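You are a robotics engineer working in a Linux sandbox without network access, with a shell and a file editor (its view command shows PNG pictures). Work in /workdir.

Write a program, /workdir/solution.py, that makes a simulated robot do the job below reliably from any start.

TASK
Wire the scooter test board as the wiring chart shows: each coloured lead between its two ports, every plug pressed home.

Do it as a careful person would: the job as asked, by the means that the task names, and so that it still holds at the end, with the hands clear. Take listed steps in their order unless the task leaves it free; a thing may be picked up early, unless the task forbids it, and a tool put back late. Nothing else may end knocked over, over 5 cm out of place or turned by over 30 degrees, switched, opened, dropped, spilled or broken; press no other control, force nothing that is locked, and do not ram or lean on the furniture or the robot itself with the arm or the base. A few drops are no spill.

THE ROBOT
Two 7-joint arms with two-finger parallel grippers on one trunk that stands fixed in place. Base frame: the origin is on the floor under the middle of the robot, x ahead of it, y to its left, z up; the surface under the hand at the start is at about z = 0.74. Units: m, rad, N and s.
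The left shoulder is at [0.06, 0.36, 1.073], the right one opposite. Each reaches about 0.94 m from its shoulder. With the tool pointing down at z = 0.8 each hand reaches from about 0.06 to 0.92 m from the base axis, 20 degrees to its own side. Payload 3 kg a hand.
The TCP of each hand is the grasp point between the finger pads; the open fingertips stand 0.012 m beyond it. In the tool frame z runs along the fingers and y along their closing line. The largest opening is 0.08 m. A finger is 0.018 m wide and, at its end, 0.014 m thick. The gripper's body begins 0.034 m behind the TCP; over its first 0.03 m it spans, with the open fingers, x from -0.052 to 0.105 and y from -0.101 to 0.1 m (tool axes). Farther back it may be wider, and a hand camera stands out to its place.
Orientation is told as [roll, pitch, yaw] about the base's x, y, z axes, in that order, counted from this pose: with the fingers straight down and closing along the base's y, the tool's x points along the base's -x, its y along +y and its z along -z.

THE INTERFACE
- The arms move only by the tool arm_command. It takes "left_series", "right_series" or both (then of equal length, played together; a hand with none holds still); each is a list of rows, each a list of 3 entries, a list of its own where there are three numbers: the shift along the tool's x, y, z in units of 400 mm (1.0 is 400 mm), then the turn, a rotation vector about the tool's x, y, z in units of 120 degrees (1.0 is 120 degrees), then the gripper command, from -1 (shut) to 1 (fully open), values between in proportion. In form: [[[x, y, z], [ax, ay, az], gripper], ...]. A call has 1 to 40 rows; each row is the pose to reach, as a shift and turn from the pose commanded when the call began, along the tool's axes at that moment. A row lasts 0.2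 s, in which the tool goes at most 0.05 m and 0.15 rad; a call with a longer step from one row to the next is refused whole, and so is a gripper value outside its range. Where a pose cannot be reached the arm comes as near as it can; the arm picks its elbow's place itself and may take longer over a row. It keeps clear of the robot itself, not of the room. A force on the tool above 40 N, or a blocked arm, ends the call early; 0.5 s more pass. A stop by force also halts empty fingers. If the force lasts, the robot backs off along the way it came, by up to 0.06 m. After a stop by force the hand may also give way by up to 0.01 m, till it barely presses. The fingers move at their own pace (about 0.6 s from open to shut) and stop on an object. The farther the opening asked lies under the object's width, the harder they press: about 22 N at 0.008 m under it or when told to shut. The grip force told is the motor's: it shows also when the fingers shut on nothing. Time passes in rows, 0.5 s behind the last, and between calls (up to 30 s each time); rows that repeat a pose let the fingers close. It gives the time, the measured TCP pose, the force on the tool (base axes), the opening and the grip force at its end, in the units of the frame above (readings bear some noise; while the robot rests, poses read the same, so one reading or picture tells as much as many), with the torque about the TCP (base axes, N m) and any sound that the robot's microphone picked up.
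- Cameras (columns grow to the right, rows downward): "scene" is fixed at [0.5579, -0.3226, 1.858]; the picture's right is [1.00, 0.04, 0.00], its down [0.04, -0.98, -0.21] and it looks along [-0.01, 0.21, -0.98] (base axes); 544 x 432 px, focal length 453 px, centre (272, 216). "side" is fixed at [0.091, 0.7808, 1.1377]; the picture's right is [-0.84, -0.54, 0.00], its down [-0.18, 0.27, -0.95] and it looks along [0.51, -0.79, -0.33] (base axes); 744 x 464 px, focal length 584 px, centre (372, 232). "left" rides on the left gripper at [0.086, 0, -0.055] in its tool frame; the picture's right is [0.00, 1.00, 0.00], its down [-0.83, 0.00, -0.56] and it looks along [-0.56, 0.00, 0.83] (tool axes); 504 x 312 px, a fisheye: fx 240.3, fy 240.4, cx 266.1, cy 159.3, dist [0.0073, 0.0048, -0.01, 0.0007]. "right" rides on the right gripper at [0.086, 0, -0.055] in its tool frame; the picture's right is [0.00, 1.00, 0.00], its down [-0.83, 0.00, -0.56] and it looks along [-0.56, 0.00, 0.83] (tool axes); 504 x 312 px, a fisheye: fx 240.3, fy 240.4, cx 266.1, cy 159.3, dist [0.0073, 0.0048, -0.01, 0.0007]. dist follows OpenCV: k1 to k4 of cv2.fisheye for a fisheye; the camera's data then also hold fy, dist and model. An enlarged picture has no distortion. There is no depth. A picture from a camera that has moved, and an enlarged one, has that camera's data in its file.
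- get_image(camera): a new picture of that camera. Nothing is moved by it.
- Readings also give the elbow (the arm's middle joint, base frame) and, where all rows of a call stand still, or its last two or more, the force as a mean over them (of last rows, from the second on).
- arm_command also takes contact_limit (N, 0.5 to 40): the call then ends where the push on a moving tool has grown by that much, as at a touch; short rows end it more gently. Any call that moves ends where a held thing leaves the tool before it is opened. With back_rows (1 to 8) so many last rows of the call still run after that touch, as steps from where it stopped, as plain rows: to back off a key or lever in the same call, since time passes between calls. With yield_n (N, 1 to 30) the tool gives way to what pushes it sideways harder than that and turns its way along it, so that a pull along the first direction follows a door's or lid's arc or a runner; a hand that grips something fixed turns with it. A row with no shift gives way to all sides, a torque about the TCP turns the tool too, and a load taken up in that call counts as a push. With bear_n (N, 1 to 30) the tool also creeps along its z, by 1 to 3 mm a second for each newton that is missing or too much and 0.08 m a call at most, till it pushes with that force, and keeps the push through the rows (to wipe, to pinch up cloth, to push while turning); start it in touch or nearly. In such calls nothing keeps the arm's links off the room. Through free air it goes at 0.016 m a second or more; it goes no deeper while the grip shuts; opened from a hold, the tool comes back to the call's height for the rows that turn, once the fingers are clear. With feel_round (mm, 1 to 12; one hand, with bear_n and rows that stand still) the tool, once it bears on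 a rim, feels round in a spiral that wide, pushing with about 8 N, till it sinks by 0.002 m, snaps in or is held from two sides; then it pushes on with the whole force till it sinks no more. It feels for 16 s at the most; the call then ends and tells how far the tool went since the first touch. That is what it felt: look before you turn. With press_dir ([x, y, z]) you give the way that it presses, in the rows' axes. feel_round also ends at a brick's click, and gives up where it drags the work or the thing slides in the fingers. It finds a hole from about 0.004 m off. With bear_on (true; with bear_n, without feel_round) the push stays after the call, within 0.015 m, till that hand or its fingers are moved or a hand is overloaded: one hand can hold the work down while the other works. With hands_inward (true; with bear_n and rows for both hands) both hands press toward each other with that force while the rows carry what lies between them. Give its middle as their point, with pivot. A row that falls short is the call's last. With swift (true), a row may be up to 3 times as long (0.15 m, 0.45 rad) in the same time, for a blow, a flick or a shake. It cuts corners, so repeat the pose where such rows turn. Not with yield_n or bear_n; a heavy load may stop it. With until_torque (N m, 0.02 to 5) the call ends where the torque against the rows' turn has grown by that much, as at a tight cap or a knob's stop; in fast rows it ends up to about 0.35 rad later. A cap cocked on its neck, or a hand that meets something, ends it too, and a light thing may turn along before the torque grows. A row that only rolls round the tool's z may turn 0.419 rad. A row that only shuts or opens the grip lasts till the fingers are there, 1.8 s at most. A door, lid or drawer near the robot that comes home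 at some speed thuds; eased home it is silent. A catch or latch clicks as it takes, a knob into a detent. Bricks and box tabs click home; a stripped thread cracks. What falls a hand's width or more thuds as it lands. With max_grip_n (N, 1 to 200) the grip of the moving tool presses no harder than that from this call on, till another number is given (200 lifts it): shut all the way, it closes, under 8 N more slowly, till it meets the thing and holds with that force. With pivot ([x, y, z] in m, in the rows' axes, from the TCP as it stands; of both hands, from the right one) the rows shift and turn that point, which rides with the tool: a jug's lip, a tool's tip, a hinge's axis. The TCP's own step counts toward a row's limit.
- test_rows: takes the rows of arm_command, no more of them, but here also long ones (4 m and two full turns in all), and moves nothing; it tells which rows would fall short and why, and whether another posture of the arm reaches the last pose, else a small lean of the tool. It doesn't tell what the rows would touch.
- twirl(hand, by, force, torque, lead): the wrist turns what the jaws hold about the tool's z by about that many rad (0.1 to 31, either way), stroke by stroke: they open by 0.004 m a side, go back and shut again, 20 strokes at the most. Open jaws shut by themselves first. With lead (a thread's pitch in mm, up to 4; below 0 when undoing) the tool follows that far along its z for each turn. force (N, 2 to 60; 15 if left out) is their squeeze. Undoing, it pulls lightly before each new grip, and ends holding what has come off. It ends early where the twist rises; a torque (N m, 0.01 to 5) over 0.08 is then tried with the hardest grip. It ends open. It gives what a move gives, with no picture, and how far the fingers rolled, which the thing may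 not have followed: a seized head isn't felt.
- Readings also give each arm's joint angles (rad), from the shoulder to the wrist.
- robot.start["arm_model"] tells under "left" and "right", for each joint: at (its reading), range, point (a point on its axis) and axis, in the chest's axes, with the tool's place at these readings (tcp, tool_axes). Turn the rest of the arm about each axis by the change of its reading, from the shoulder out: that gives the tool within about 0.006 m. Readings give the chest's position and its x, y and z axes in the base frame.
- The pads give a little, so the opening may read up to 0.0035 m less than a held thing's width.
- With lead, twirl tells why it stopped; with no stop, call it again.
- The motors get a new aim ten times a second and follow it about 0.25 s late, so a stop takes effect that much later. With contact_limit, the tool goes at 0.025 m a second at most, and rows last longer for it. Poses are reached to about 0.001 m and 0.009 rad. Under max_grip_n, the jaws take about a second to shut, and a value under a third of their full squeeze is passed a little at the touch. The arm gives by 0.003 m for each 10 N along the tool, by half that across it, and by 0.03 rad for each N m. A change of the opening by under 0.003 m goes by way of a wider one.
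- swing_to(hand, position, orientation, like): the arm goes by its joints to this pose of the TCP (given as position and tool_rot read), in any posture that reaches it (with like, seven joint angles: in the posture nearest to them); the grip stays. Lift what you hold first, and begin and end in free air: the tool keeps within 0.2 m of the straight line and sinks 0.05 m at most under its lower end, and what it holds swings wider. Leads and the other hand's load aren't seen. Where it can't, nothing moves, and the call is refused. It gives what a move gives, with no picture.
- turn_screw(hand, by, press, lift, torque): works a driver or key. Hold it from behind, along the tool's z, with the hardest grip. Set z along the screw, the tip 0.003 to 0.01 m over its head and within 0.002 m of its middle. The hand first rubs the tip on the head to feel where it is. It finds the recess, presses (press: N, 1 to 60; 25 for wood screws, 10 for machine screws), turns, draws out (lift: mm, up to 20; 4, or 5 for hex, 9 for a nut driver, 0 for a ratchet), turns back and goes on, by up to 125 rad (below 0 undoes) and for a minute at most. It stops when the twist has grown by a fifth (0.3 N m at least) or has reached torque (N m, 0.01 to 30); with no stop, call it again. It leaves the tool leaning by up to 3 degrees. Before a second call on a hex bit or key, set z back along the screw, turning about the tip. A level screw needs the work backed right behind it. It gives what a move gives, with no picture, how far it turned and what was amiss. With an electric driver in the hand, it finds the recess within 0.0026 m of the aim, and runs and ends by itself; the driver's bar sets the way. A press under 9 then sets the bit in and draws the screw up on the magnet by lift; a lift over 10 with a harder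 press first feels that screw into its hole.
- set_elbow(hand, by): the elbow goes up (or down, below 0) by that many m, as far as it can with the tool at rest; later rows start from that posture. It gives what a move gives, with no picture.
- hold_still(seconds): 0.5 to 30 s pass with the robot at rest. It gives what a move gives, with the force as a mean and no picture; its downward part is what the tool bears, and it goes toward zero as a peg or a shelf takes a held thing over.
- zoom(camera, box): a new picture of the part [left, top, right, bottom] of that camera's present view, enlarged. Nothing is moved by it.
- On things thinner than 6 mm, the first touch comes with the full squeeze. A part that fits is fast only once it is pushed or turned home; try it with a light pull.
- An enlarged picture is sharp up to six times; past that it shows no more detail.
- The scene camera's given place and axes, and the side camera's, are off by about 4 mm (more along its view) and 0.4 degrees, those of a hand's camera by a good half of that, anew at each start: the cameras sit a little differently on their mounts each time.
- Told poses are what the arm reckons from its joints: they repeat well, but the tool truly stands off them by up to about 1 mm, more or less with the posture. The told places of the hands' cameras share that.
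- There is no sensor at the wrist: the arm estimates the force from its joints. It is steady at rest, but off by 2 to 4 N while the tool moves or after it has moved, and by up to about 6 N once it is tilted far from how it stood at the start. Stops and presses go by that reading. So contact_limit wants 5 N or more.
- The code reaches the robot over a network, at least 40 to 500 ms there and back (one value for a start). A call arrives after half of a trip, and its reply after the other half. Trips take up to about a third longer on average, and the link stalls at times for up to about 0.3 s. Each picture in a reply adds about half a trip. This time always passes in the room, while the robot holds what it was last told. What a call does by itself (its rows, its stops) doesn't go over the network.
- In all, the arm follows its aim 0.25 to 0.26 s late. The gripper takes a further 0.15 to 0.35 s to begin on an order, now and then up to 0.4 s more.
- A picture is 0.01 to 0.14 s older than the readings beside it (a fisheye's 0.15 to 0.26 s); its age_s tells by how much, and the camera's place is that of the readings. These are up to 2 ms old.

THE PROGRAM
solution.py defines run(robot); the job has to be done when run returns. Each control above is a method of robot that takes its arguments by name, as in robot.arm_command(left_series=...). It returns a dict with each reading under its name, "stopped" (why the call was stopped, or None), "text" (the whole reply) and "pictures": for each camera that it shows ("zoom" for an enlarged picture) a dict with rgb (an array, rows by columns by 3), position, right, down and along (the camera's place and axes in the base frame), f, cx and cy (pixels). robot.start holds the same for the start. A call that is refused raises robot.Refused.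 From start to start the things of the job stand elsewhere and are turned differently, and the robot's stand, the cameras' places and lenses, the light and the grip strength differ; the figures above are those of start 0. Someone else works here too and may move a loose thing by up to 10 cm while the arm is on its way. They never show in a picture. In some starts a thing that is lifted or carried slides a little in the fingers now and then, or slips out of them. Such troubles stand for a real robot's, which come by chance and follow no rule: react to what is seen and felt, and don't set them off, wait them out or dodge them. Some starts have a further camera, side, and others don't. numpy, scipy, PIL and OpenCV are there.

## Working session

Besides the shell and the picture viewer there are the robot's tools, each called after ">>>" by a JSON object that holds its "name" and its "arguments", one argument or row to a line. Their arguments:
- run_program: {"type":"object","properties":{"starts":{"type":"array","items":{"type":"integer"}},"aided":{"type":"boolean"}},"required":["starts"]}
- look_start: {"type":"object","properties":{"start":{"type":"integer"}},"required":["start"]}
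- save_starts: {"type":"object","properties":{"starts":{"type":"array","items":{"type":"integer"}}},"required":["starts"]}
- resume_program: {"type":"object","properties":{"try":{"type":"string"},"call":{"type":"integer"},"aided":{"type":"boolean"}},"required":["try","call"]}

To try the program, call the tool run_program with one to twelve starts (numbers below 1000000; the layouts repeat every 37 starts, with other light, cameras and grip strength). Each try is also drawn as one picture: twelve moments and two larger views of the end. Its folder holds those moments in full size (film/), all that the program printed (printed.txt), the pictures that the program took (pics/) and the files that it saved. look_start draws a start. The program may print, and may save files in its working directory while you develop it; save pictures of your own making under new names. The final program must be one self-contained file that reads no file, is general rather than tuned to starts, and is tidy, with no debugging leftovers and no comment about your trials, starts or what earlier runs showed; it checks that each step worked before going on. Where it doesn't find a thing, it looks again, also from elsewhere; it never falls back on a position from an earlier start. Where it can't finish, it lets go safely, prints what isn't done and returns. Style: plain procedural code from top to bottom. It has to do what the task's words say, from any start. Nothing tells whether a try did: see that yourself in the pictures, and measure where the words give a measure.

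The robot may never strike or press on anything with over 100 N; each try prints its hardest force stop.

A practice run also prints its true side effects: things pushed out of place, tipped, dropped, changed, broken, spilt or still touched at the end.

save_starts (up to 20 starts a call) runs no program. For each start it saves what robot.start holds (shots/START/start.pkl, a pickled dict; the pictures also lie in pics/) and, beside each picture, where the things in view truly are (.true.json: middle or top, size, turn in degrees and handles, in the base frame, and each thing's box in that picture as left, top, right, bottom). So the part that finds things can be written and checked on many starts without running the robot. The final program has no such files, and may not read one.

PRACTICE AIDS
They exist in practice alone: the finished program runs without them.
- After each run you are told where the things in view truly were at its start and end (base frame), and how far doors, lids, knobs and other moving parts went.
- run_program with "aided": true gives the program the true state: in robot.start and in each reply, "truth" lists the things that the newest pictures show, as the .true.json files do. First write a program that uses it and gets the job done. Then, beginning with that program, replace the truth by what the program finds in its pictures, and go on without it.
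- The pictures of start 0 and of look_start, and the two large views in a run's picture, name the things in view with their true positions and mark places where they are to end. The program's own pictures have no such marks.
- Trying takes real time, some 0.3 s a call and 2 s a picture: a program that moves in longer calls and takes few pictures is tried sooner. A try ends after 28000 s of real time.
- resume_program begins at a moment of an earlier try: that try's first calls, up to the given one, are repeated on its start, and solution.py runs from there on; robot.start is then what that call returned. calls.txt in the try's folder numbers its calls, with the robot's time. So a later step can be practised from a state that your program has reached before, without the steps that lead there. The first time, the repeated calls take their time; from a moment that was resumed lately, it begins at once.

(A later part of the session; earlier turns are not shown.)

```bash
cd /workdir; ls; wc -l src/*.py; cat build.sh; cat src/a_base.py
```

```text
L.sh
ba.py
ba0.pkl
boards.pkl
build.sh
dd.py
dev
el.py
el2.py
el3.py
fm.py
gb.py
hs.py
hs2.py
hs3.py
ins.py
k2.py
k3.py
kin.py
last.sh
mont.py
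o1.py
pics
pm.py
pv.py
rs.py
runs
sa.py
sf.py
shots
sol_023.py
solution.py
sp.py
src
src_021
src_022
st.py
start0
t_a.py
t_avg.py
t_b.py
t_c.py
t_cl.py
t_col.py
t_fit.py
t_h.py
t_h2.py
t_i.py
t_p.py
t_q.py
t_r.py
t_s.py
t_t.py
t_w.py
t_wh.py
tp.sh
tq.sh
util.py
v
  317 src/a_base.py
  141 src/b_board.py
  208 src/c_plug.py
   34 src/c_truth.py
  239 src/d_flow.py
  330 src/d_pick.py
  467 src/e_flow.py
   21 src/x_survey.py
   23 src/y_drop.py
   17 src/y_hook.py
   26 src/y_press.py
    9 src/y_test.py
   49 src/z_debug.py
 1881 total
#!/bin/bash
# build.sh 'ONLY=...;SNAP=1' parts...
cd /workdir; o="$1"; shift
(for p in "$@"; do cat src/$p.py; done; cat src/z_debug.py; echo "ONLY=None;SNAP=0;$o") > solution.py; python3 -c "import solution"
"""Wire the scooter test board as its chart shows.

A plug lies flat and has to go in upright, so each one passes from hand to hand: one hand holds it
across its fingers, the other takes it along its fingers and presses it home. The second plug of a
lead is caught while it hangs from the first. Lengths are in m and angles in degrees.
"""
import itertools

import cv2
import numpy as np
from scipy.ndimage import maximum_filter
from scipy.optimize import least_squares, linear_sum_assignment
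from scipy.spatial.transform import Rotation

HANDS = ('left', 'right')
OTHER = {'left': 'right', 'right': 'left'}
SIDE = {'left': 1, 'right': -1}
X, Y, Z = np.eye(3)
TOOL_DOWN = np.diag([-1.0, 1.0, -1.0])
CAMERA_AT = np.array([0.086, 0.0, -0.055])
FINGERTIP = 0.012
SHOULDER = {hand: np.array([0.06, SIDE[hand] * 0.36, 1.073]) for hand in HANDS}
EASY_POSTURE = [0, -0.4, 0, 2.4, 0, 1.1, 0]

# The board's ports from its middle, x away from the robot: the back row, then the front row.
PORTS = np.array([(27, y, 0) for y in (180.5, 143.5, 106.5, 69.5, 18.5, -18.5, -55.5, -92.5, -143.5, -180.5)]
                 + [(-27, y, 0) for y in (172.5, 111.5, 74.5, 25.5, -11.5, -48.5, -100.5, -137.5)]) / 1000
BOARD_HEIGHT = 0.024
BOARD_TINT = np.array([1.04, 1.0, 0.91])

# A plug's pose is its shoulder (where the pin leaves the body) and the way that the pin points.
PIN, PIN_RADIUS, BODY, BODY_RADIUS = 0.009, 0.0024, 0.026, 0.0065
# Stretches of its outline, on the pin, the body and the sleeve: place from the shoulder, radius, length.
PROFILE = np.array([(t, 2.4, 3.5) for t in (5.3, 1.8)] + [(-t, 6.5, 3.25) for t in np.arange(1.6, 26, 3.25)]
                   + [(-28.5, 4.0, 4.5), (-33, 3.3, 4.5)]) / 1000
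COLOURS = {'yellow': (190, 170, 45), 'orange': (200, 105, 45), 'red': (150, 42, 42), 'brown': (100, 68, 48),
           'green': (42, 110, 58), 'blue': (42, 72, 155), 'purple': (95, 62, 135), 'black': (46, 46, 46),
           'white': (200, 200, 195)}
# Spots where a plug has its colour, and spots beside it where it has not: place, offset to the side, weight.
COLOUR_SPOTS = np.array([(t / 1000, side * offset / 1000, weight) for side in (1, -1) for t, offset, weight in (
    (-2, 4.5, 0.1), (-10, 4.5, 0.1), (-17, 4.5, 0.1), (-24, 4.5, 0.1), (-31, 1.5, 0.1),
    (5, 1, -0.07), (-3, 8.5, -0.05), (-13, 8.5, -0.05), (-23, 8.5, -0.05), (-32, 6.5, -0.05))])
CABLE, CABLE_STEP = 0.255, 0.006
PLUG_OPENING, EASY_GRASP = 0.022, 1.5
HOLD_WIDTHS = {'along': (0.01, 0.0145), 'cross': (0.01, 0.0145), 'cable': (0.0012, 0.0055)}

# What stands about the board, in its frame: x from and to, y from and to, and top.
OBSTACLES = [(-0.122, 0.122, -0.202, 0.202, 0),         # the board
             (-0.108, -0.072, 0.158, 0.19, 0.021),      # its lamp
             (-0.12, -0.068, -0.06, 0.123, 0.022),      # regulator and battery
             (-0.112, -0.068, -0.142, -0.098, 0.02),    # key switch
             (0.068, 0.122, -0.2, 0.16, 0.03),          # stator, CDI unit and coil
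             (0.13, 1, -0.235, 0.21, 0.06), (0.155, 1, -0.235, 0.21, 0.3),      # the chart
             (0.265, 1, -1, 1, 1),                                              # the wall
             (-0.11, -0.03, -1, -0.5, 1), (-1, 1, -1, -0.53, 1),                # the rack
             (-0.16, 0.07, 0.525, 1, 0.012), (0.07, 1, 0.515, 1, 0.04)]         # trays and tools
# Points on a hand and its wrist, in the tool frame.
HAND_POINTS = np.array([(x, y, -0.034) for x in (-0.021, 0, 0.021) for y in np.linspace(-0.1, 0.1, 15)]
                       + [(x, y, -0.055) for x in (-0.032, 0.032) for y in np.linspace(-0.1, 0.1, 9)]
                       + [(x, y, z) for x, z in ((-0.052, -0.043), (0.091, -0.047), (0.105, -0.067)) for y in (-0.025, 0, 0.025)]
                       + [(0.06 * np.cos(a), 0.06 * np.sin(a), -0.11) for a in np.arange(8) * np.pi / 4])
LYING_SCORE, HANGING_SCORE, HELD_SCORE, SEATED_SCORE = 0.85, 0.73, 0.45, 0.3
EDGE_FLOOR, COLOUR_WEIGHT, SMOOTH_WEIGHT, PRIOR = 0.12, 0.4, 0.5, 0.03

state = {}


# ---------------------------------------------------------------- geometry

def unit(v):
    return v / np.linalg.norm(v, axis=-1, keepdims=True)


def turn(axis, degrees):
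    return Rotation.from_rotvec(np.radians(degrees) * np.asarray(axis)).as_matrix()


def frame(z, x):
    """Axes with the given z, and their x as near as may be to the given one."""
    z = unit(z)
    x = unit(x - z * (x @ z))
    return np.column_stack([x, np.cross(z, x), z])


def tool(hand, lean=0, twist=0):
    """Fingers leaning toward the other hand; twist 90 has the camera above them, -90 below."""
    return turn(X, -SIDE[hand] * lean) @ turn(Z, SIDE[hand] * twist) @ TOOL_DOWN


def on_board(point):
    """From the board's frame to the base frame."""
    return state['board'] + np.asarray(point) @ state['board_axes'].T


def from_board(point):
    return (np.asarray(point) - state['board']) @ state['board_axes']


def over_board(points):
    return np.all(np.abs(from_board(points)[..., :2]) < [0.122, 0.202], -1)


def ground(points):
    """The height of whatever stands under the points."""
    x, y, _ = np.moveaxis(from_board(points), -1, 0)
    plugs = [(px - 0.011, px + 0.011, py - 0.011, py + 0.011, 0.04) for px, py, _ in PORTS[list(state['seated'])]]
    tops = [np.where((x0 < x) & (x < x1) & (y0 < y) & (y < y1), top, -BOARD_HEIGHT) for x0, x1, y0, y1, top in OBSTACLES + plugs]
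    return state['board'][2] + np.max(tops, 0)


# ---------------------------------------------------------------- motion

def pose(hand):
    reply = state['reply']
    return (np.array(reply[hand + '_position']),
            Rotation.from_euler('xyz', reply[hand + '_tool_rot']).as_matrix() @ TOOL_DOWN)


def width(hand):
    return state['reply'][hand + '_width']


def to_numbers(hand, position, axes):
    """A pose as position, lean and twist, with the twist inside the wrist's range."""
    lean = np.cross(-Z, axes[:, 2])
    lean *= np.arctan2(np.linalg.norm(lean), -axes[2, 2]) / (np.linalg.norm(lean) + 1e-12)
    twist = Rotation.from_matrix(Rotation.from_rotvec(-lean).as_matrix() @ axes @ TOOL_DOWN).as_rotvec()[2]
    if twist * SIDE[hand] > np.radians(140):
        twist -= 2 * np.pi * SIDE[hand]
    return np.r_[position, lean[:2], twist]


def to_poses(numbers):
    zero = np.zeros(len(numbers))
    lean = Rotation.from_rotvec(np.c_[numbers[:, 3:5], zero])
    return numbers[:, :3], lean * Rotation.from_rotvec(np.c_[zero, zero, numbers[:, 5]]) * Rotation.from_matrix(TOOL_DOWN)


def rows_for(hand, positions, rotations):
    position, axes = pose(hand)
    shifts = (positions - position) @ axes / 0.4
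    turns = (Rotation.from_matrix(axes.T) * rotations).as_rotvec() / np.radians(120)
    grip = float(np.clip(state['opening'][hand] / 0.04 - 1, -1, 1))
    return [[s.tolist(), t.tolist(), grip] for s, t in zip(shifts, turns)]


def plan(ways, pace):
    """Poses, a row apart and easing in and out, along each hand's list of waypoints."""
    knots = {h: np.array([to_numbers(h, *p) for p in [pose(h)] + way]) for h, way in ways.items()}

    def sample(hand, share):
        at = np.linspace(0, 1, len(knots[hand]))
        return to_poses(np.column_stack([np.interp(share, at, column) for column in knots[hand].T]))

    share = np.linspace(0, 1, 121)
    steps = np.full(120, 1e-6)
    for hand in ways:
        positions, rotations = sample(hand, share)
        steps = np.maximum(steps, np.linalg.norm(np.diff(positions, axis=0), axis=1) / 0.045)
        steps = np.maximum(steps, (rotations[:-1].inv() * rotations[1:]).magnitude() / 0.135)
    length = np.r_[0, np.cumsum(steps)] / pace
    count = int(np.ceil(length[-1] + 1.5)) if length[-1] > 0.3 else 1
    speed = np.minimum(1, np.minimum(np.arange(count) + 1, count - np.arange(count)) / 2.5)
    share = np.interp(np.cumsum(speed) / speed.sum() * length[-1], length, share)
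    return {hand: sample(hand, share) for hand in ways}


def command(**arguments):
    reply = state['reply'] = state['robot'].arm_command(**arguments)
    log_call(arguments, reply)  #D
    return reply


def move(ways, pace=1.0, **options):
    """Take the hands through their waypoints together. Raises RuntimeError if they are stopped."""
    path = plan(ways, pace)
    count = len(next(iter(path.values()))[0])
    for first in range(0, count, 40):
        part = slice(first, first + 40)
        reply = command(**{h + '_series': rows_for(h, p[part], r[part]) for h, (p, r) in path.items()}, **options)
        if reply['stopped']:
            raise RuntimeError('a move was stopped: ' + str(reply['stopped']))
        for hand, kind in state['hold'].items():
            if kind and width(hand) < HOLD_WIDTHS[kind][0]:
                raise RuntimeError(f'the {hand} hand has lost its hold')


def go(hand, position, axes=None, pace=1.0, **options):
    move({hand: [(position, pose(hand)[1] if axes is None else axes)]}, pace, **options)


def go_exactly(hand, position, axes, pace=1.0):
    """Go there, and take out what is left of the error."""
    for _ in range(3):
        go(hand, position, axes, pace)
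        now, now_axes = pose(hand)
        if np.linalg.norm(now - position) < 0.0008 and np.abs(now_axes - axes).max() < 0.015:
            return
    if np.linalg.norm(now - position) > 0.003:
        raise RuntimeError(f'the {hand} hand does not reach its aim')


def push(hand, position, force, speed):
    """Go straight toward the position until the hand meets that force."""
    start, axes = pose(hand)
    count = min(int(np.linalg.norm(position - start) / (0.2 * speed)) + 1, 39)
    rows = rows_for(hand, np.linspace(start, position, count + 1)[1:], Rotation.from_matrix([axes] * count))
    return command(**{hand + '_series': rows + rows[-1:]}, contact_limit=force)


def rest_pose(hand):
    return on_board([-0.14, SIDE[hand] * 0.33, 0.32]), TOOL_DOWN


def rest(*hands):
    """Take empty hands out of the way, and bring an elbow that has wandered back up."""
    move({hand: [rest_pose(hand)] for hand in hands})
    for hand in hands:
        if max(abs(state['reply'][hand + '_joint angles'][joint]) for joint in (2, 4)) > 0.25:
            try:
                state['reply'] = state['robot'].swing_to(hand=hand, position=rest_pose(hand)[0].tolist(),
                                                         orientation=[0, 0, 0], like=EASY_POSTURE)
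                log_call({hand + '_series': 0}, state['reply']); log('swing', state['reply'][hand + '_joint angles'])  #D
            except state['robot'].Refused:
                pass


def raise_elbow(hand):
    """An elbow that has swung outward would bring the forearm against the rack when the hand leans."""
    for _ in range(3):
        if SIDE[hand] * (state['reply'][hand + '_elbow'][1] - SHOULDER[hand][1]) < 0.04:
            return
        state['reply'] = state['robot'].set_elbow(hand=hand, by=0.15)
        log_call({hand + '_series': 0}, state['reply']); log('elbow', hand, state['reply'][hand + '_elbow'])  #D


def bear_down(hand, **options):
    """Press what the hand holds straight down with an even force; True if something was heard to snap."""
    reply = command(**{hand + '_series': [[[0, 0, 0], [0, 0, 0], -1]] * 8}, bear_n=25, press_dir=(-Z @ pose(hand)[1]).tolist(), **options)
    return 'snap' in str(reply.get('heard'))


def set_fingers(hand, opening):
    state['opening'][hand] = opening
    row = [[0, 0, 0], [0, 0, 0], float(np.clip(opening / 0.04 - 1, -1, 1))]
    command(**{hand + '_series': [row, row]})


# ---------------------------------------------------------------- cameras

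def project(picture, points):
    d = (np.asarray(points) - picture['position']) @ picture['axes']
    x, y, z = d[..., 0], d[..., 1], d[..., 2]
    if picture.get('model') == 'fisheye':
        radius = np.hypot(x, y) + 1e-12
        angle = np.arctan2(radius, z)
        scale = angle * np.polyval(np.r_[picture['dist'][::-1], 1], angle ** 2) / radius
    else:
        scale = 1 / np.maximum(z, 1e-3)
    return np.stack([picture['cx'] + picture['f'] * x * scale, picture['cy'] + picture['f'] * y * scale], -1)


def sight(picture, pixels):
    """The directions in which the pixels of an enlarged picture look."""
    flat = (np.asarray(pixels, float) - [picture['cx'], picture['cy']]) / picture['f']
    return unit(np.concatenate([flat, np.ones_like(flat[..., :1])], -1) @ picture['axes'].T)


def on_level(picture, pixels, height):
    rays = sight(picture, pixels)
    return picture['position'] + rays * (height - picture['position'][2]) / rays[..., 2:]


def remount(picture, error):
    """The picture with its camera shifted, turned and scaled by the seven numbers of its mounting error."""
    axes = np.column_stack([picture['right'], picture['down'], picture['along']])
    return dict(picture, position=picture['position'] + axes @ error[:3], f=picture['f'] * (1 + error[6]),
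                axes=axes @ Rotation.from_rotvec(error[3:6]).as_matrix())


def sample_at(image, pixels):
    pixels = pixels.astype(np.float32)
    return cv2.remap(image, pixels[..., 0], pixels[..., 1], cv2.INTER_LINEAR, borderMode=cv2.BORDER_REPLICATE)


def grid(corner, along_rows, along_columns, rows, columns):
    return corner + np.arange(rows)[:, None, None] * along_rows + np.arange(columns)[None, :, None] * along_columns


def enlarge(hand, box):
    reply = state['robot'].zoom(camera=hand, box=[int(v) for v in box])
    picture = dict(remount(reply['pictures']['zoom'], state['mount'][hand]), hand=hand)
    picture['rgb'] = np.clip(picture['rgb'] * state['balance'][hand], 0, 255).astype(np.uint8)
    log_picture(picture, reply)  #D
    return picture


def look_at(hand, point, size):
    """An enlarged picture from the hand's camera, about `size` wide at the point."""
    lens = state['lens'][hand]
    position, axes = pose(hand)
    camera = dict(lens, position=position + axes @ CAMERA_AT, axes=axes @ lens['axes'])
    height, breadth = lens['rgb'].shape[:2]
    half = np.clip(size / 2 * lens['f'] / np.linalg.norm(point - camera['position']), 36, height / 2 - 1)
    column, row = np.clip(project(camera, point), half, [breadth - half, height - half])
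    return enlarge(hand, [column - half, row - half, column + half, row + half])


def shrunk(picture, scale):
    return dict(picture, rgb=cv2.resize(picture['rgb'], None, fx=scale, fy=scale, interpolation=cv2.INTER_AREA),
                **{key: picture[key] * scale for key in ('f', 'cx', 'cy')})


def viewpoint(hand, point, axes, distance):
    """The pose with these axes from which the hand's camera has the point in its middle."""
    return point - axes @ (state['lens'][hand]['axes'][:, 2] * distance + CAMERA_AT), axes
```

```bash
cd /workdir; cat src/b_board.py
```

```text
# ---------------------------------------------------------------- the board and its chart

def search_board(picture):
    """Match the pattern of dark sockets in a picture: score (1 at best), middle and yaw."""
    step, corner = 0.002, np.array([0.3, -0.5, 0.74 + BOARD_HEIGHT])
    view = sample_at(picture['rgb'], project(picture, grid(corner, X * step, Y * step, 300, 500)))
    grey = cv2.GaussianBlur(np.log(view.mean(2, dtype=np.float32) + 8), (0, 0), 1.5)
    ring = [np.roll(grey, (round(6.5 * np.sin(a)), round(6.5 * np.cos(a))), (0, 1)) for a in np.arange(8) * np.pi / 4]
    dark = np.clip(2 * (np.min(ring, 0) - grey), 0, 1)
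    best = (0, corner, 0)
    for yaw in np.arange(-20, 20, 0.5):
        offsets = np.round(PORTS @ turn(Z, yaw).T / step).astype(int)
        score = sum(np.roll(dark, (-x, -y), (0, 1)) for x, y, _ in offsets) / len(PORTS)
        if score.max() > best[0]:
            row, column = np.unravel_index(score.argmax(), score.shape)
            best = (score.max(), corner + step * np.array([row, column, 0]), yaw)
    return best


def find_board():
    pictures = [remount(p, np.zeros(7)) for p in state['robot'].start['pictures'].values()]
    for hand, y in (('left', 0.1), ('right', -0.1), ('left', 0.3), ('right', -0.3), (None, 0)):
        score, middle, yaw = max((search_board(p) for p in pictures), key=lambda found: found[0])
        if score > 0.7:
            state['board'], state['board_axes'] = middle, turn(Z, yaw)
            return
        if hand:
            move({h: [(np.array([0.4, y if h == hand else SIDE[h] * 0.33, 1.1]), TOOL_DOWN)] for h in HANDS})
            pictures = [remount(state['robot'].get_image(camera=hand)['pictures'][hand], np.zeros(7))]
    raise RuntimeError('the board is not to be seen')


def find_sockets(picture):
    """Pixels of the middles of the empty sockets in a picture, by port."""
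    step, found = 0.0004, {}
    corner = on_board([-0.06, -0.21, 0])
    along, across = state['board_axes'].T[:2] * step
    grey = sample_at(picture['rgb'], project(picture, grid(corner, along, across, 300, 1050))).mean(2, dtype=np.float32)
    dark = grey < 0.62 * cv2.morphologyEx(grey, cv2.MORPH_CLOSE, np.ones((61, 61)))
    for outline in cv2.findContours(dark.astype(np.uint8), cv2.RETR_LIST, cv2.CHAIN_APPROX_NONE)[0]:
        if len(outline) < 60:
            continue
        (column, row), (a, b), _ = cv2.fitEllipse(outline)
        if not 0.013 < a * step <= b * step < 0.019 or len(outline) > 3.1 * b:
            continue
        middle = corner + row * along + column * across
        misses = np.linalg.norm(on_board(PORTS) - middle, axis=1)
        if abs(cv2.contourArea(outline) / (np.pi * a * b / 4) - 1) < 0.03 and misses.min() < 0.016:
            found[int(misses.argmin())] = project(picture, middle)
    return found


def feel_board(hand):
    """The board's height, by a touch of the shut fingers between the rows of ports."""
    spot = on_board([0, SIDE[hand] * 0.05, FINGERTIP])
    state['opening'][hand] = 0.004
    go(hand, spot + Z * 0.012, TOOL_DOWN, 0.7)
    reply = push(hand, spot - Z * 0.012, 6, 0.006)
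    if not reply['stopped']:
        raise RuntimeError('the board is not felt where it was seen')
    height = pose(hand)[0][2] - FINGERTIP
    log('felt', hand, height, reply[hand + '_force'])  #D
    go(hand, spot + Z * 0.06)
    state['opening'][hand] = 0.08
    return height


def calibrate():
    """Fit the board's pose and the mounting of both hand cameras to views of the sockets."""
    views, heights = [], []
    rest(*HANDS)
    for hand in HANDS:
        for twist, pitch, distance, y in ((0, 22, 0.28, 0.03), (-70, 5, 0.24, 0.03), (0, 5, 0.16, 0.08),
                                          (65, 17, 0.24, 0.03), (0, 0, 0.125, 0.02)):
            aim = on_board([0, SIDE[hand] * y, 0])
            go(hand, *viewpoint(hand, aim, tool(hand, 0, twist) @ turn(Y, pitch), distance))
            picture = look_at(hand, aim, 1.25 * distance)
            if not views:
                score, middle, yaw = search_board(picture)
                if score > 0.7:
                    state['board'], state['board_axes'] = middle, turn(Z, yaw)
            views.append((picture, find_sockets(picture)))
        bare = sample_at(picture['rgb'], project(picture, on_board(grid(np.array([-0.01, -0.05, 0]), X / 500, Y / 500, 10, 50))))
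        gains = BOARD_TINT / np.median(bare, (0, 1))
        state['balance'][hand] = gains / gains[1]
        heights.append(feel_board(hand))
        rest(hand)
    if any(sum(len(found) >= 4 for p, found in views if p['hand'] == hand) < 3 for hand in HANDS):
        raise RuntimeError('too few sockets are to be seen')

    def misfit(v):
        ports = v[:3] + PORTS @ turn(Z, v[3]).T
        parts = [v[4:] / np.tile([0.003] * 3 + [0.005] * 3 + [0.004], 2), (v[2] - np.array(heights)) / 0.00005]
        for picture, found in views:
            if found:
                camera = remount(picture, v[4 + 7 * HANDS.index(picture['hand']):])
                parts.append((on_level(camera, list(found.values()), v[2]) - ports[list(found)])[:, :2].ravel() / 0.0004)
        return np.concatenate(parts)

    DATA['cal'] = ([(p['index'], f) for p, f in views], heights)  #D
    yaw = np.degrees(Rotation.from_matrix(state['board_axes']).as_rotvec()[2])
    fit = least_squares(misfit, np.r_[state['board'], yaw, np.zeros(14)], x_scale='jac', loss='soft_l1', f_scale=2).x
    state['board'], state['board_axes'] = fit[:3], turn(Z, fit[3])
    state['mount'] = {'left': fit[4:11], 'right': fit[11:]}
    log('calibrated', fit[:4], fit[4:11], fit[11:], [len(f) for _, f in views], np.abs(misfit(fit)[16:]).mean() * 0.4)  #D



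def chart_colours(picture):
    """The colours of the dots on the chart, which are laid out like the ports, and how well that pattern fits."""
    step, slope = 0.001, state['board_axes'] @ unit(np.array([0.084, 0, 0.295]))
    corner = on_board([0.138, 0.26, -BOARD_HEIGHT]) + slope * 0.24
    view = sample_at(picture['rgb'], project(picture, grid(corner, -slope * step, -state['board_axes'][:, 1] * step, 210, 440)))
    view = view.astype(np.float32) / cv2.medianBlur(cv2.dilate(view, np.ones((9, 9))), 51).clip(1)
    ink = np.minimum(cv2.distanceTransform((view.min(2) < 0.6).astype(np.uint8), cv2.DIST_L2, 5), 6) / 6
    best = (0, None)
    for scale, angle in itertools.product(np.arange(0.9, 1.11, 0.015), np.arange(-3, 3.1, 0.75)):
        dots = np.round((PORTS * [-0.93, -0.74, 0] * scale / step) @ turn(Z, angle).T)[:, :2].astype(int)
        dots -= dots.min(0)
        rows, columns = ink.shape - dots.max(0)
        score = sum(ink[r:r + rows, c:c + columns] for r, c in dots) / len(dots)
        if score.max() > best[0]:
            best = (score.max(), dots + np.unravel_index(score.argmax(), score.shape))
    return cv2.blur(view, (5, 5))[tuple(best[1].T)] * 200, best[0]


def read_chart():
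    """The two ports of each colour."""
    names = np.repeat(list(COLOURS), 2)
    for hand, x, y in (('right', 0.03, 0), ('left', 0.02, 0.03), ('right', 0, -0.03), ('left', -0.02, 0.05)):
        go(hand, on_board([x, y, 0.235]), state['board_axes'] @ turn(Y, -31) @ TOOL_DOWN)
        state['tag'] = 'chart'  #D
        dots, score = chart_colours(look_at(hand, on_board([0.18, 0.03, 0.1]), 0.45))
        rest(hand)
        misfit = np.column_stack([unlikeness(dots, name) for name in names])
        ports, picks = linear_sum_assignment(misfit)
        log('chart', score, misfit[ports, picks].max(), (names[misfit.argmin(1)] == names[picks]).sum())  #D
        if score > 0.6 and (names[misfit.argmin(1)] == names[picks]).sum() >= len(PORTS) - 2:
            return {colour: ports[names[picks] == colour].tolist() for colour in COLOURS}
    raise RuntimeError('the chart cannot be read')
```

```bash
cd /workdir; cat src/c_plug.py
```

```text
# ---------------------------------------------------------------- seeing a plug

def tint(rgb):
    """Red over green, green over blue and brightness, as logarithms."""
    logs = np.log(np.asarray(rgb, np.float32) + 4)
    return np.stack([logs[..., 0] - logs[..., 1], logs[..., 1] - logs[..., 2], logs.max(-1)], -1)


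def unlikeness(rgb, colour):
    """How far colours are from a lead's, allowing for its sheen and for the exposure; under 1 is alike."""
    seen, own = tint(rgb), tint(COLOURS[colour])
    strength = np.linalg.norm(own[:2]) + 1e-3
    share = np.clip(seen[..., :2] @ own[:2] / strength ** 2, 0.6, 1.25)
    hue = np.linalg.norm(seen[..., :2] - share[..., None] * own[:2], axis=-1) / (0.07 + 0.12 * strength)
    return np.hypot(hue, (seen[..., 2] - own[2]) / 0.6)


def edges_of(rgb, sigma):
    """The blurred picture, and per pixel three numbers for how strong its edges are in each direction."""
    image = cv2.GaussianBlur(np.sqrt(rgb.astype(np.float32)), (0, 0), sigma)
    across, down = (cv2.Sobel(image, -1, *order, scale=sigma / 8) for order in ((1, 0), (0, 1)))
    edges = np.dstack([cv2.transform(a * b, np.ones((1, 3))) for a, b in ((across, across), (across, down), (down, down))])
    return image ** 2, edges / (cv2.blur(edges[..., 0] + edges[..., 2], (int(7 * sigma) | 1,) * 2)[..., None] + EDGE_FLOOR ** 2)


def likeness(rgb, colour):
    return np.exp(-0.5 * unlikeness(rgb, colour) ** 2).astype(np.float32)


def without_fingers(picture, hand):
    """The picture with the part blanked that the hand's fingers and palm cover."""
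    position, axes = pose(hand)
    inner = width(hand) / 2 - 0.001
    clear = np.ones(picture['rgb'].shape[:2], np.float32)
    for sides, end in (((inner, inner + 0.02), 0.0135), ((-inner, -inner - 0.02), 0.0135), ((inner, 0.1), -0.008),
                       ((-inner, -0.1), -0.008), ((-0.1, 0.1), -0.026)):
        corners = np.array(list(itertools.product((-0.0105, 0.0105), sides, (-0.05, end))))
        cv2.fillConvexPoly(clear, cv2.convexHull(project(picture, position + corners @ axes.T).astype(np.int32)), 0)
    return dict(picture, weight=clear)


def evidence(picture, colour, point, blur):
    sigma = max(1.0, blur * picture['f'] / np.linalg.norm(point - picture['position']))
    image, edges = edges_of(picture['rgb'], sigma)
    return (np.dstack([edges, likeness(image, colour)]) * np.atleast_3d(picture.get('weight', 1))).astype(np.float32)


def match(picture, maps, shoulders, directions):
    """How well a plug in each of these poses agrees with the picture."""
    s = ((shoulders - picture['position']) @ picture['axes']).astype(np.float32)[:, None]
    d = (directions @ picture['axes']).astype(np.float32)[:, None]
    ahead = -(s * d).sum(-1, keepdims=True)
    far = np.linalg.norm(s + ahead * d, axis=-1, keepdims=True) + 1e-6
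    toward = -(s + ahead * d) / far
    aside = np.cross(d, toward)

    def column(values):
        return np.asarray(values, np.float32).reshape(1, -1, 1)

    def unhidden(t, radius):
        beyond = np.maximum(t, -BODY - t)
        behind = np.where(t > 0, -ahead, ahead + BODY)
        return (beyond <= 0) | (behind < 0) | (beyond * far > (beyond + behind) * np.sqrt(BODY_RADIUS ** 2 - radius ** 2 + 1e-9))

    def read(points):
        pixels = points[..., :2] / np.maximum(points[..., 2:], 0.01) * picture['f'] + [picture['cx'], picture['cy']]
        pixels = pixels.astype(np.float32)
        return cv2.remap(maps, pixels, None, cv2.INTER_LINEAR)

    t, radius, length = (column(np.repeat(c, 2)) for c in PROFILE.T)
    sign = column([1, -1] * len(PROFILE))
    cosine = np.minimum(radius / far, 1)
    parts = [(s + t * d + radius * (cosine * toward + sign * np.sqrt(1 - cosine ** 2) * aside),
              d * length * unhidden(t, radius))]
    angle = column(np.arange(14) * np.pi / 7)
    spoke = np.cos(angle) * toward + np.sin(angle) * aside
    step = np.cross(d, spoke) * (BODY_RADIUS * np.pi / 7)
    facing = np.cos(angle) * far > BODY_RADIUS
    parts.append((s + BODY_RADIUS * spoke, step * (facing | (ahead > 0))))
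    parts.append((s - BODY * d + (BODY_RADIUS - 0.0003) * spoke, step * (facing | (ahead < -BODY))))
    angle = column([-0.9, 0, 0.9])
    onward = unit(np.cross(s, aside))
    onward *= np.sign((onward * d).sum(-1, keepdims=True))
    parts.append((s + (PIN - PIN_RADIUS) * d + PIN_RADIUS * (np.cos(angle) * onward + np.sin(angle) * aside),
                  (np.cos(angle) * aside - np.sin(angle) * onward) * 0.003 * unhidden(np.float32(PIN), 0)))

    def crossing(points, steps):
        """The strength of the edges that run along and across the steps, and the steps' length in the picture."""
        u, v = np.moveaxis(steps[..., :2] - points[..., :2] / points[..., 2:] * steps[..., 2:], -1, 0)
        xx, xy, yy, _ = np.moveaxis(read(points), -1, 0)
        return (np.sqrt(np.maximum(v * v * xx - 2 * u * v * xy + u * u * yy, 0)).sum(1),
                np.sqrt(np.maximum(u * u * xx + 2 * u * v * xy + v * v * yy, 0)).sum(1), np.hypot(u, v).sum(1) + 1e-9)

    along, across, length = crossing(*(np.concatenate(p, 1) for p in zip(*parts)))
    angle = column([-0.6, 0, 0.6] * 7)
    skin = s + column(np.repeat(np.linspace(-0.003, -0.022, 7), 3)) * d + BODY_RADIUS * (np.cos(angle) * toward + np.sin(angle) * aside)
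    _, blemish, skin_length = crossing(skin, np.broadcast_to(d, skin.shape))
    t, offset, weight = (column(c) for c in COLOUR_SPOTS.T)
    tinted = (read(s + t * d + offset * aside)[..., 3:] * weight).sum((1, 2))
    return (along - 0.6 * across) / length - SMOOTH_WEIGHT * blemish / skin_length + COLOUR_WEIGHT * tinted


def fit_plug(colour, pictures, guess, aside, shifts, turns, depth=0.0):
    """The pose near the guess that agrees best with the pictures, and its score.

    The guess may be off by the shifts (along the plug, aside and across), by the turns (toward aside
    and across) and by the depth (along the first picture's line of sight).
    """
    shoulder, direction = guess
    middle = shoulder - direction * BODY / 2
    ways = np.vstack([frame(direction, aside).T[[2, 0, 1]], unit(middle - pictures[0]['position'])])
    spread = np.r_[shifts, depth + 1e-6, np.radians(turns)]
    random = np.random.default_rng(0)

    def poses(errors):
        directions = unit(direction + errors[:, 4:] @ ways[1:3])
        return middle + errors[:, :4] @ ways + directions * BODY / 2, directions

    def scatter(*shape):
        return random.normal(size=shape + (6,)) * random.uniform(0.2, 1.4, shape + (1,))

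    errors = scatter(6000, 1) * spread
    for blur, keep, count in ((0.0009, 50, 60), (0.0006, 20, 80), (0.0004, 8, 120), (0.0003, 3, 200), (0.00025, 1, 200)):
        maps = [evidence(p, colour, middle, blur) for p in pictures]
        for _ in range(2):
            flat = errors.reshape(-1, 6)
            scores = np.mean([match(p, m, *poses(flat)) for p, m in zip(pictures, maps)], 0)
            scores -= PRIOR * np.log1p(((2 * flat / spread) ** 2).sum(1))
            leaders = scores.reshape(errors.shape[:2]).argmax(1) + np.arange(len(errors)) * errors.shape[1]
            leaders = leaders[np.argsort(-scores[leaders])[:keep]]
            jumps = scatter(len(leaders), count) * np.minimum(spread, np.array([1.5, 1.5, 1.5, 3, 90, 90]) * blur)
            jumps[:, 0] = 0
            errors = flat[leaders, None] + jumps
    shoulders, directions = poses(flat[leaders])
    log_fit(colour, pictures, guess, (aside, shifts, turns, depth), (shoulders[0], directions[0]), scores[leaders[0]], maps)  #D
    return (shoulders[0], directions[0]), scores[leaders[0]]


def has_colour(picture, colour, middle):
    """Whether a plug's body about this middle has that colour rather than another lead's."""
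    patch = grid(middle - (picture['axes'][:, 0] + picture['axes'][:, 1]) * 0.004, *picture['axes'].T[:2] * 0.001, 9, 9)
    rgb = np.median(sample_at(picture['rgb'], project(picture, patch)), (0, 1))
    return unlikeness(rgb, colour) < min(3, min(unlikeness(rgb, name) for name in COLOURS) + 0.5)


def standing_out(picture, colour):
    """Per pixel, how it departs from its surroundings toward the colour: how clearly, how truly and how fully."""
    image = cv2.GaussianBlur(picture['rgb'].astype(np.float32), (0, 0), 0.9)
    around = tint(cv2.medianBlur(picture['rgb'], 61))
    seen, wanted = ((tint(c) - around) / [0.025, 0.05, 0.2] for c in (image, COLOURS[colour]))
    size = np.linalg.norm(wanted, axis=2) + 0.5
    share = (seen * wanted).sum(2) / size ** 2
    miss = np.linalg.norm(seen - share.clip(0, 1.3)[..., None] * wanted, axis=2) / (1.5 + 0.2 * size * share.clip(0, 1))
    truly = np.exp(-0.5 * miss ** 2) * picture.get('weight', 1)
    return np.dstack([share * size / np.maximum(2.5, 0.17 * size), truly, truly * (share / 0.8).clip(0, 1)]).astype(np.float32)


def spot_plugs(picture, colour, coloured, middle, axes, size, angles):
    """Shapes of a plug's body in a plane, helped by a map of the colour: score, middle and axis, the best first."""
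    step, count, found = BODY / 24, int(size / BODY * 24), []
    layers = np.dstack([picture['rgb'], coloured]).astype(np.float32)
    for angle in angles:
        along, across = (axes @ turn(Z, angle)).T[:2] * step
        points = grid(middle - (along + across) * count / 2, along, across, count, count)
        view = cv2.remap(layers, project(picture, points).astype(np.float32), None, cv2.INTER_LINEAR)
        edges = np.sqrt(edges_of(view[..., :3], 1.1)[1].clip(0))
        side = cv2.blur(edges[..., 0] - 0.6 * edges[..., 2], (1, 23))
        end = cv2.blur(edges[..., 2] - 0.6 * edges[..., 0], (11, 1))
        body, strip = cv2.blur(view[..., 3], (11, 23)), cv2.blur(view[..., 3], (3, 23))
        score = np.minimum(np.roll(side, 6, 1), np.roll(side, -6, 1)) + 0.25 * (np.roll(end, 12, 0) + np.roll(end, -12, 0))
        score += body - 0.25 * (np.roll(strip, 10, 1) + np.roll(strip, -10, 1) + np.roll(body, 25, 0) + np.roll(body, -25, 0))
        score -= 0.5 * cv2.blur(edges[..., 2], (7, 17))
        peaks = (score > 0.4) & (body > 0.15) & (score == cv2.dilate(score, np.ones((15, 15))))
        found += [(value, point, along / step) for value, point in zip(score[peaks], points[peaks])]
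    found = sorted(found, key=lambda spot: -spot[0])[:100]
    return [a for i, a in enumerate(found)
            if all(np.linalg.norm(a[1] - b[1]) > 0.015 for b in found[:i]) and has_colour(picture, colour, a[1])]


def cable_score(picture, standing, points, headings):
    """How much the picture looks like a cable lying at the points with these headings, from 0 to 1."""
    aside = np.stack([-np.sin(headings), np.cos(headings), 0 * headings], -1)[:, None]
    seen = sample_at(standing, project(picture, points[:, None] + aside * np.array([-0.0045, -0.0008, 0.0008, 0.0045])[:, None]))
    core = seen[:, 1:3].mean(1)
    return np.clip(core[:, 0] - seen[:, ::3, 0].max(1).clip(0), 0, 1) * core[:, 1]


def trace_cable(picture, standing, plug):
    """Points, a short step apart, of the cable that leaves this plug, as far as it can be followed."""
    turns = np.radians(np.arange(-24, 25, 6))
    paths = (plug[0] - plug[1] * (BODY + 0.009) - Z * 0.004)[None, None]
    headings, totals, best = np.arctan2(-plug[1][1:2], -plug[1][:1]), np.zeros(1), (0, paths[0])
    for _ in range(int(CABLE / CABLE_STEP)):
        headings = (headings[:, None] + turns).ravel()
        paths = np.repeat(paths, len(turns), 0)
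        steps = CABLE_STEP * np.c_[np.cos(headings), np.sin(headings), 0 * headings]
        gains = sum(cable_score(picture, standing, paths[:, -1] + steps * share, headings) for share in (0.5, 1)) / 2
        totals = (totals[:, None] - 1.5 * turns ** 2).ravel() + gains - 0.25
        paths = np.concatenate([paths, (paths[:, -1] + steps)[:, None]], 1)
        order = np.argsort(-totals)
        cells = np.round(np.c_[paths[order, -1, :2] / 0.0007, headings[order] / 0.1])
        order = order[np.sort(np.unique(cells, axis=0, return_index=True)[1])[:250]]
        paths, headings, totals = paths[order], headings[order], totals[order]
        if totals[0] > best[0]:
            best = (totals[0], paths[0])
    return best[1], best[0]
```

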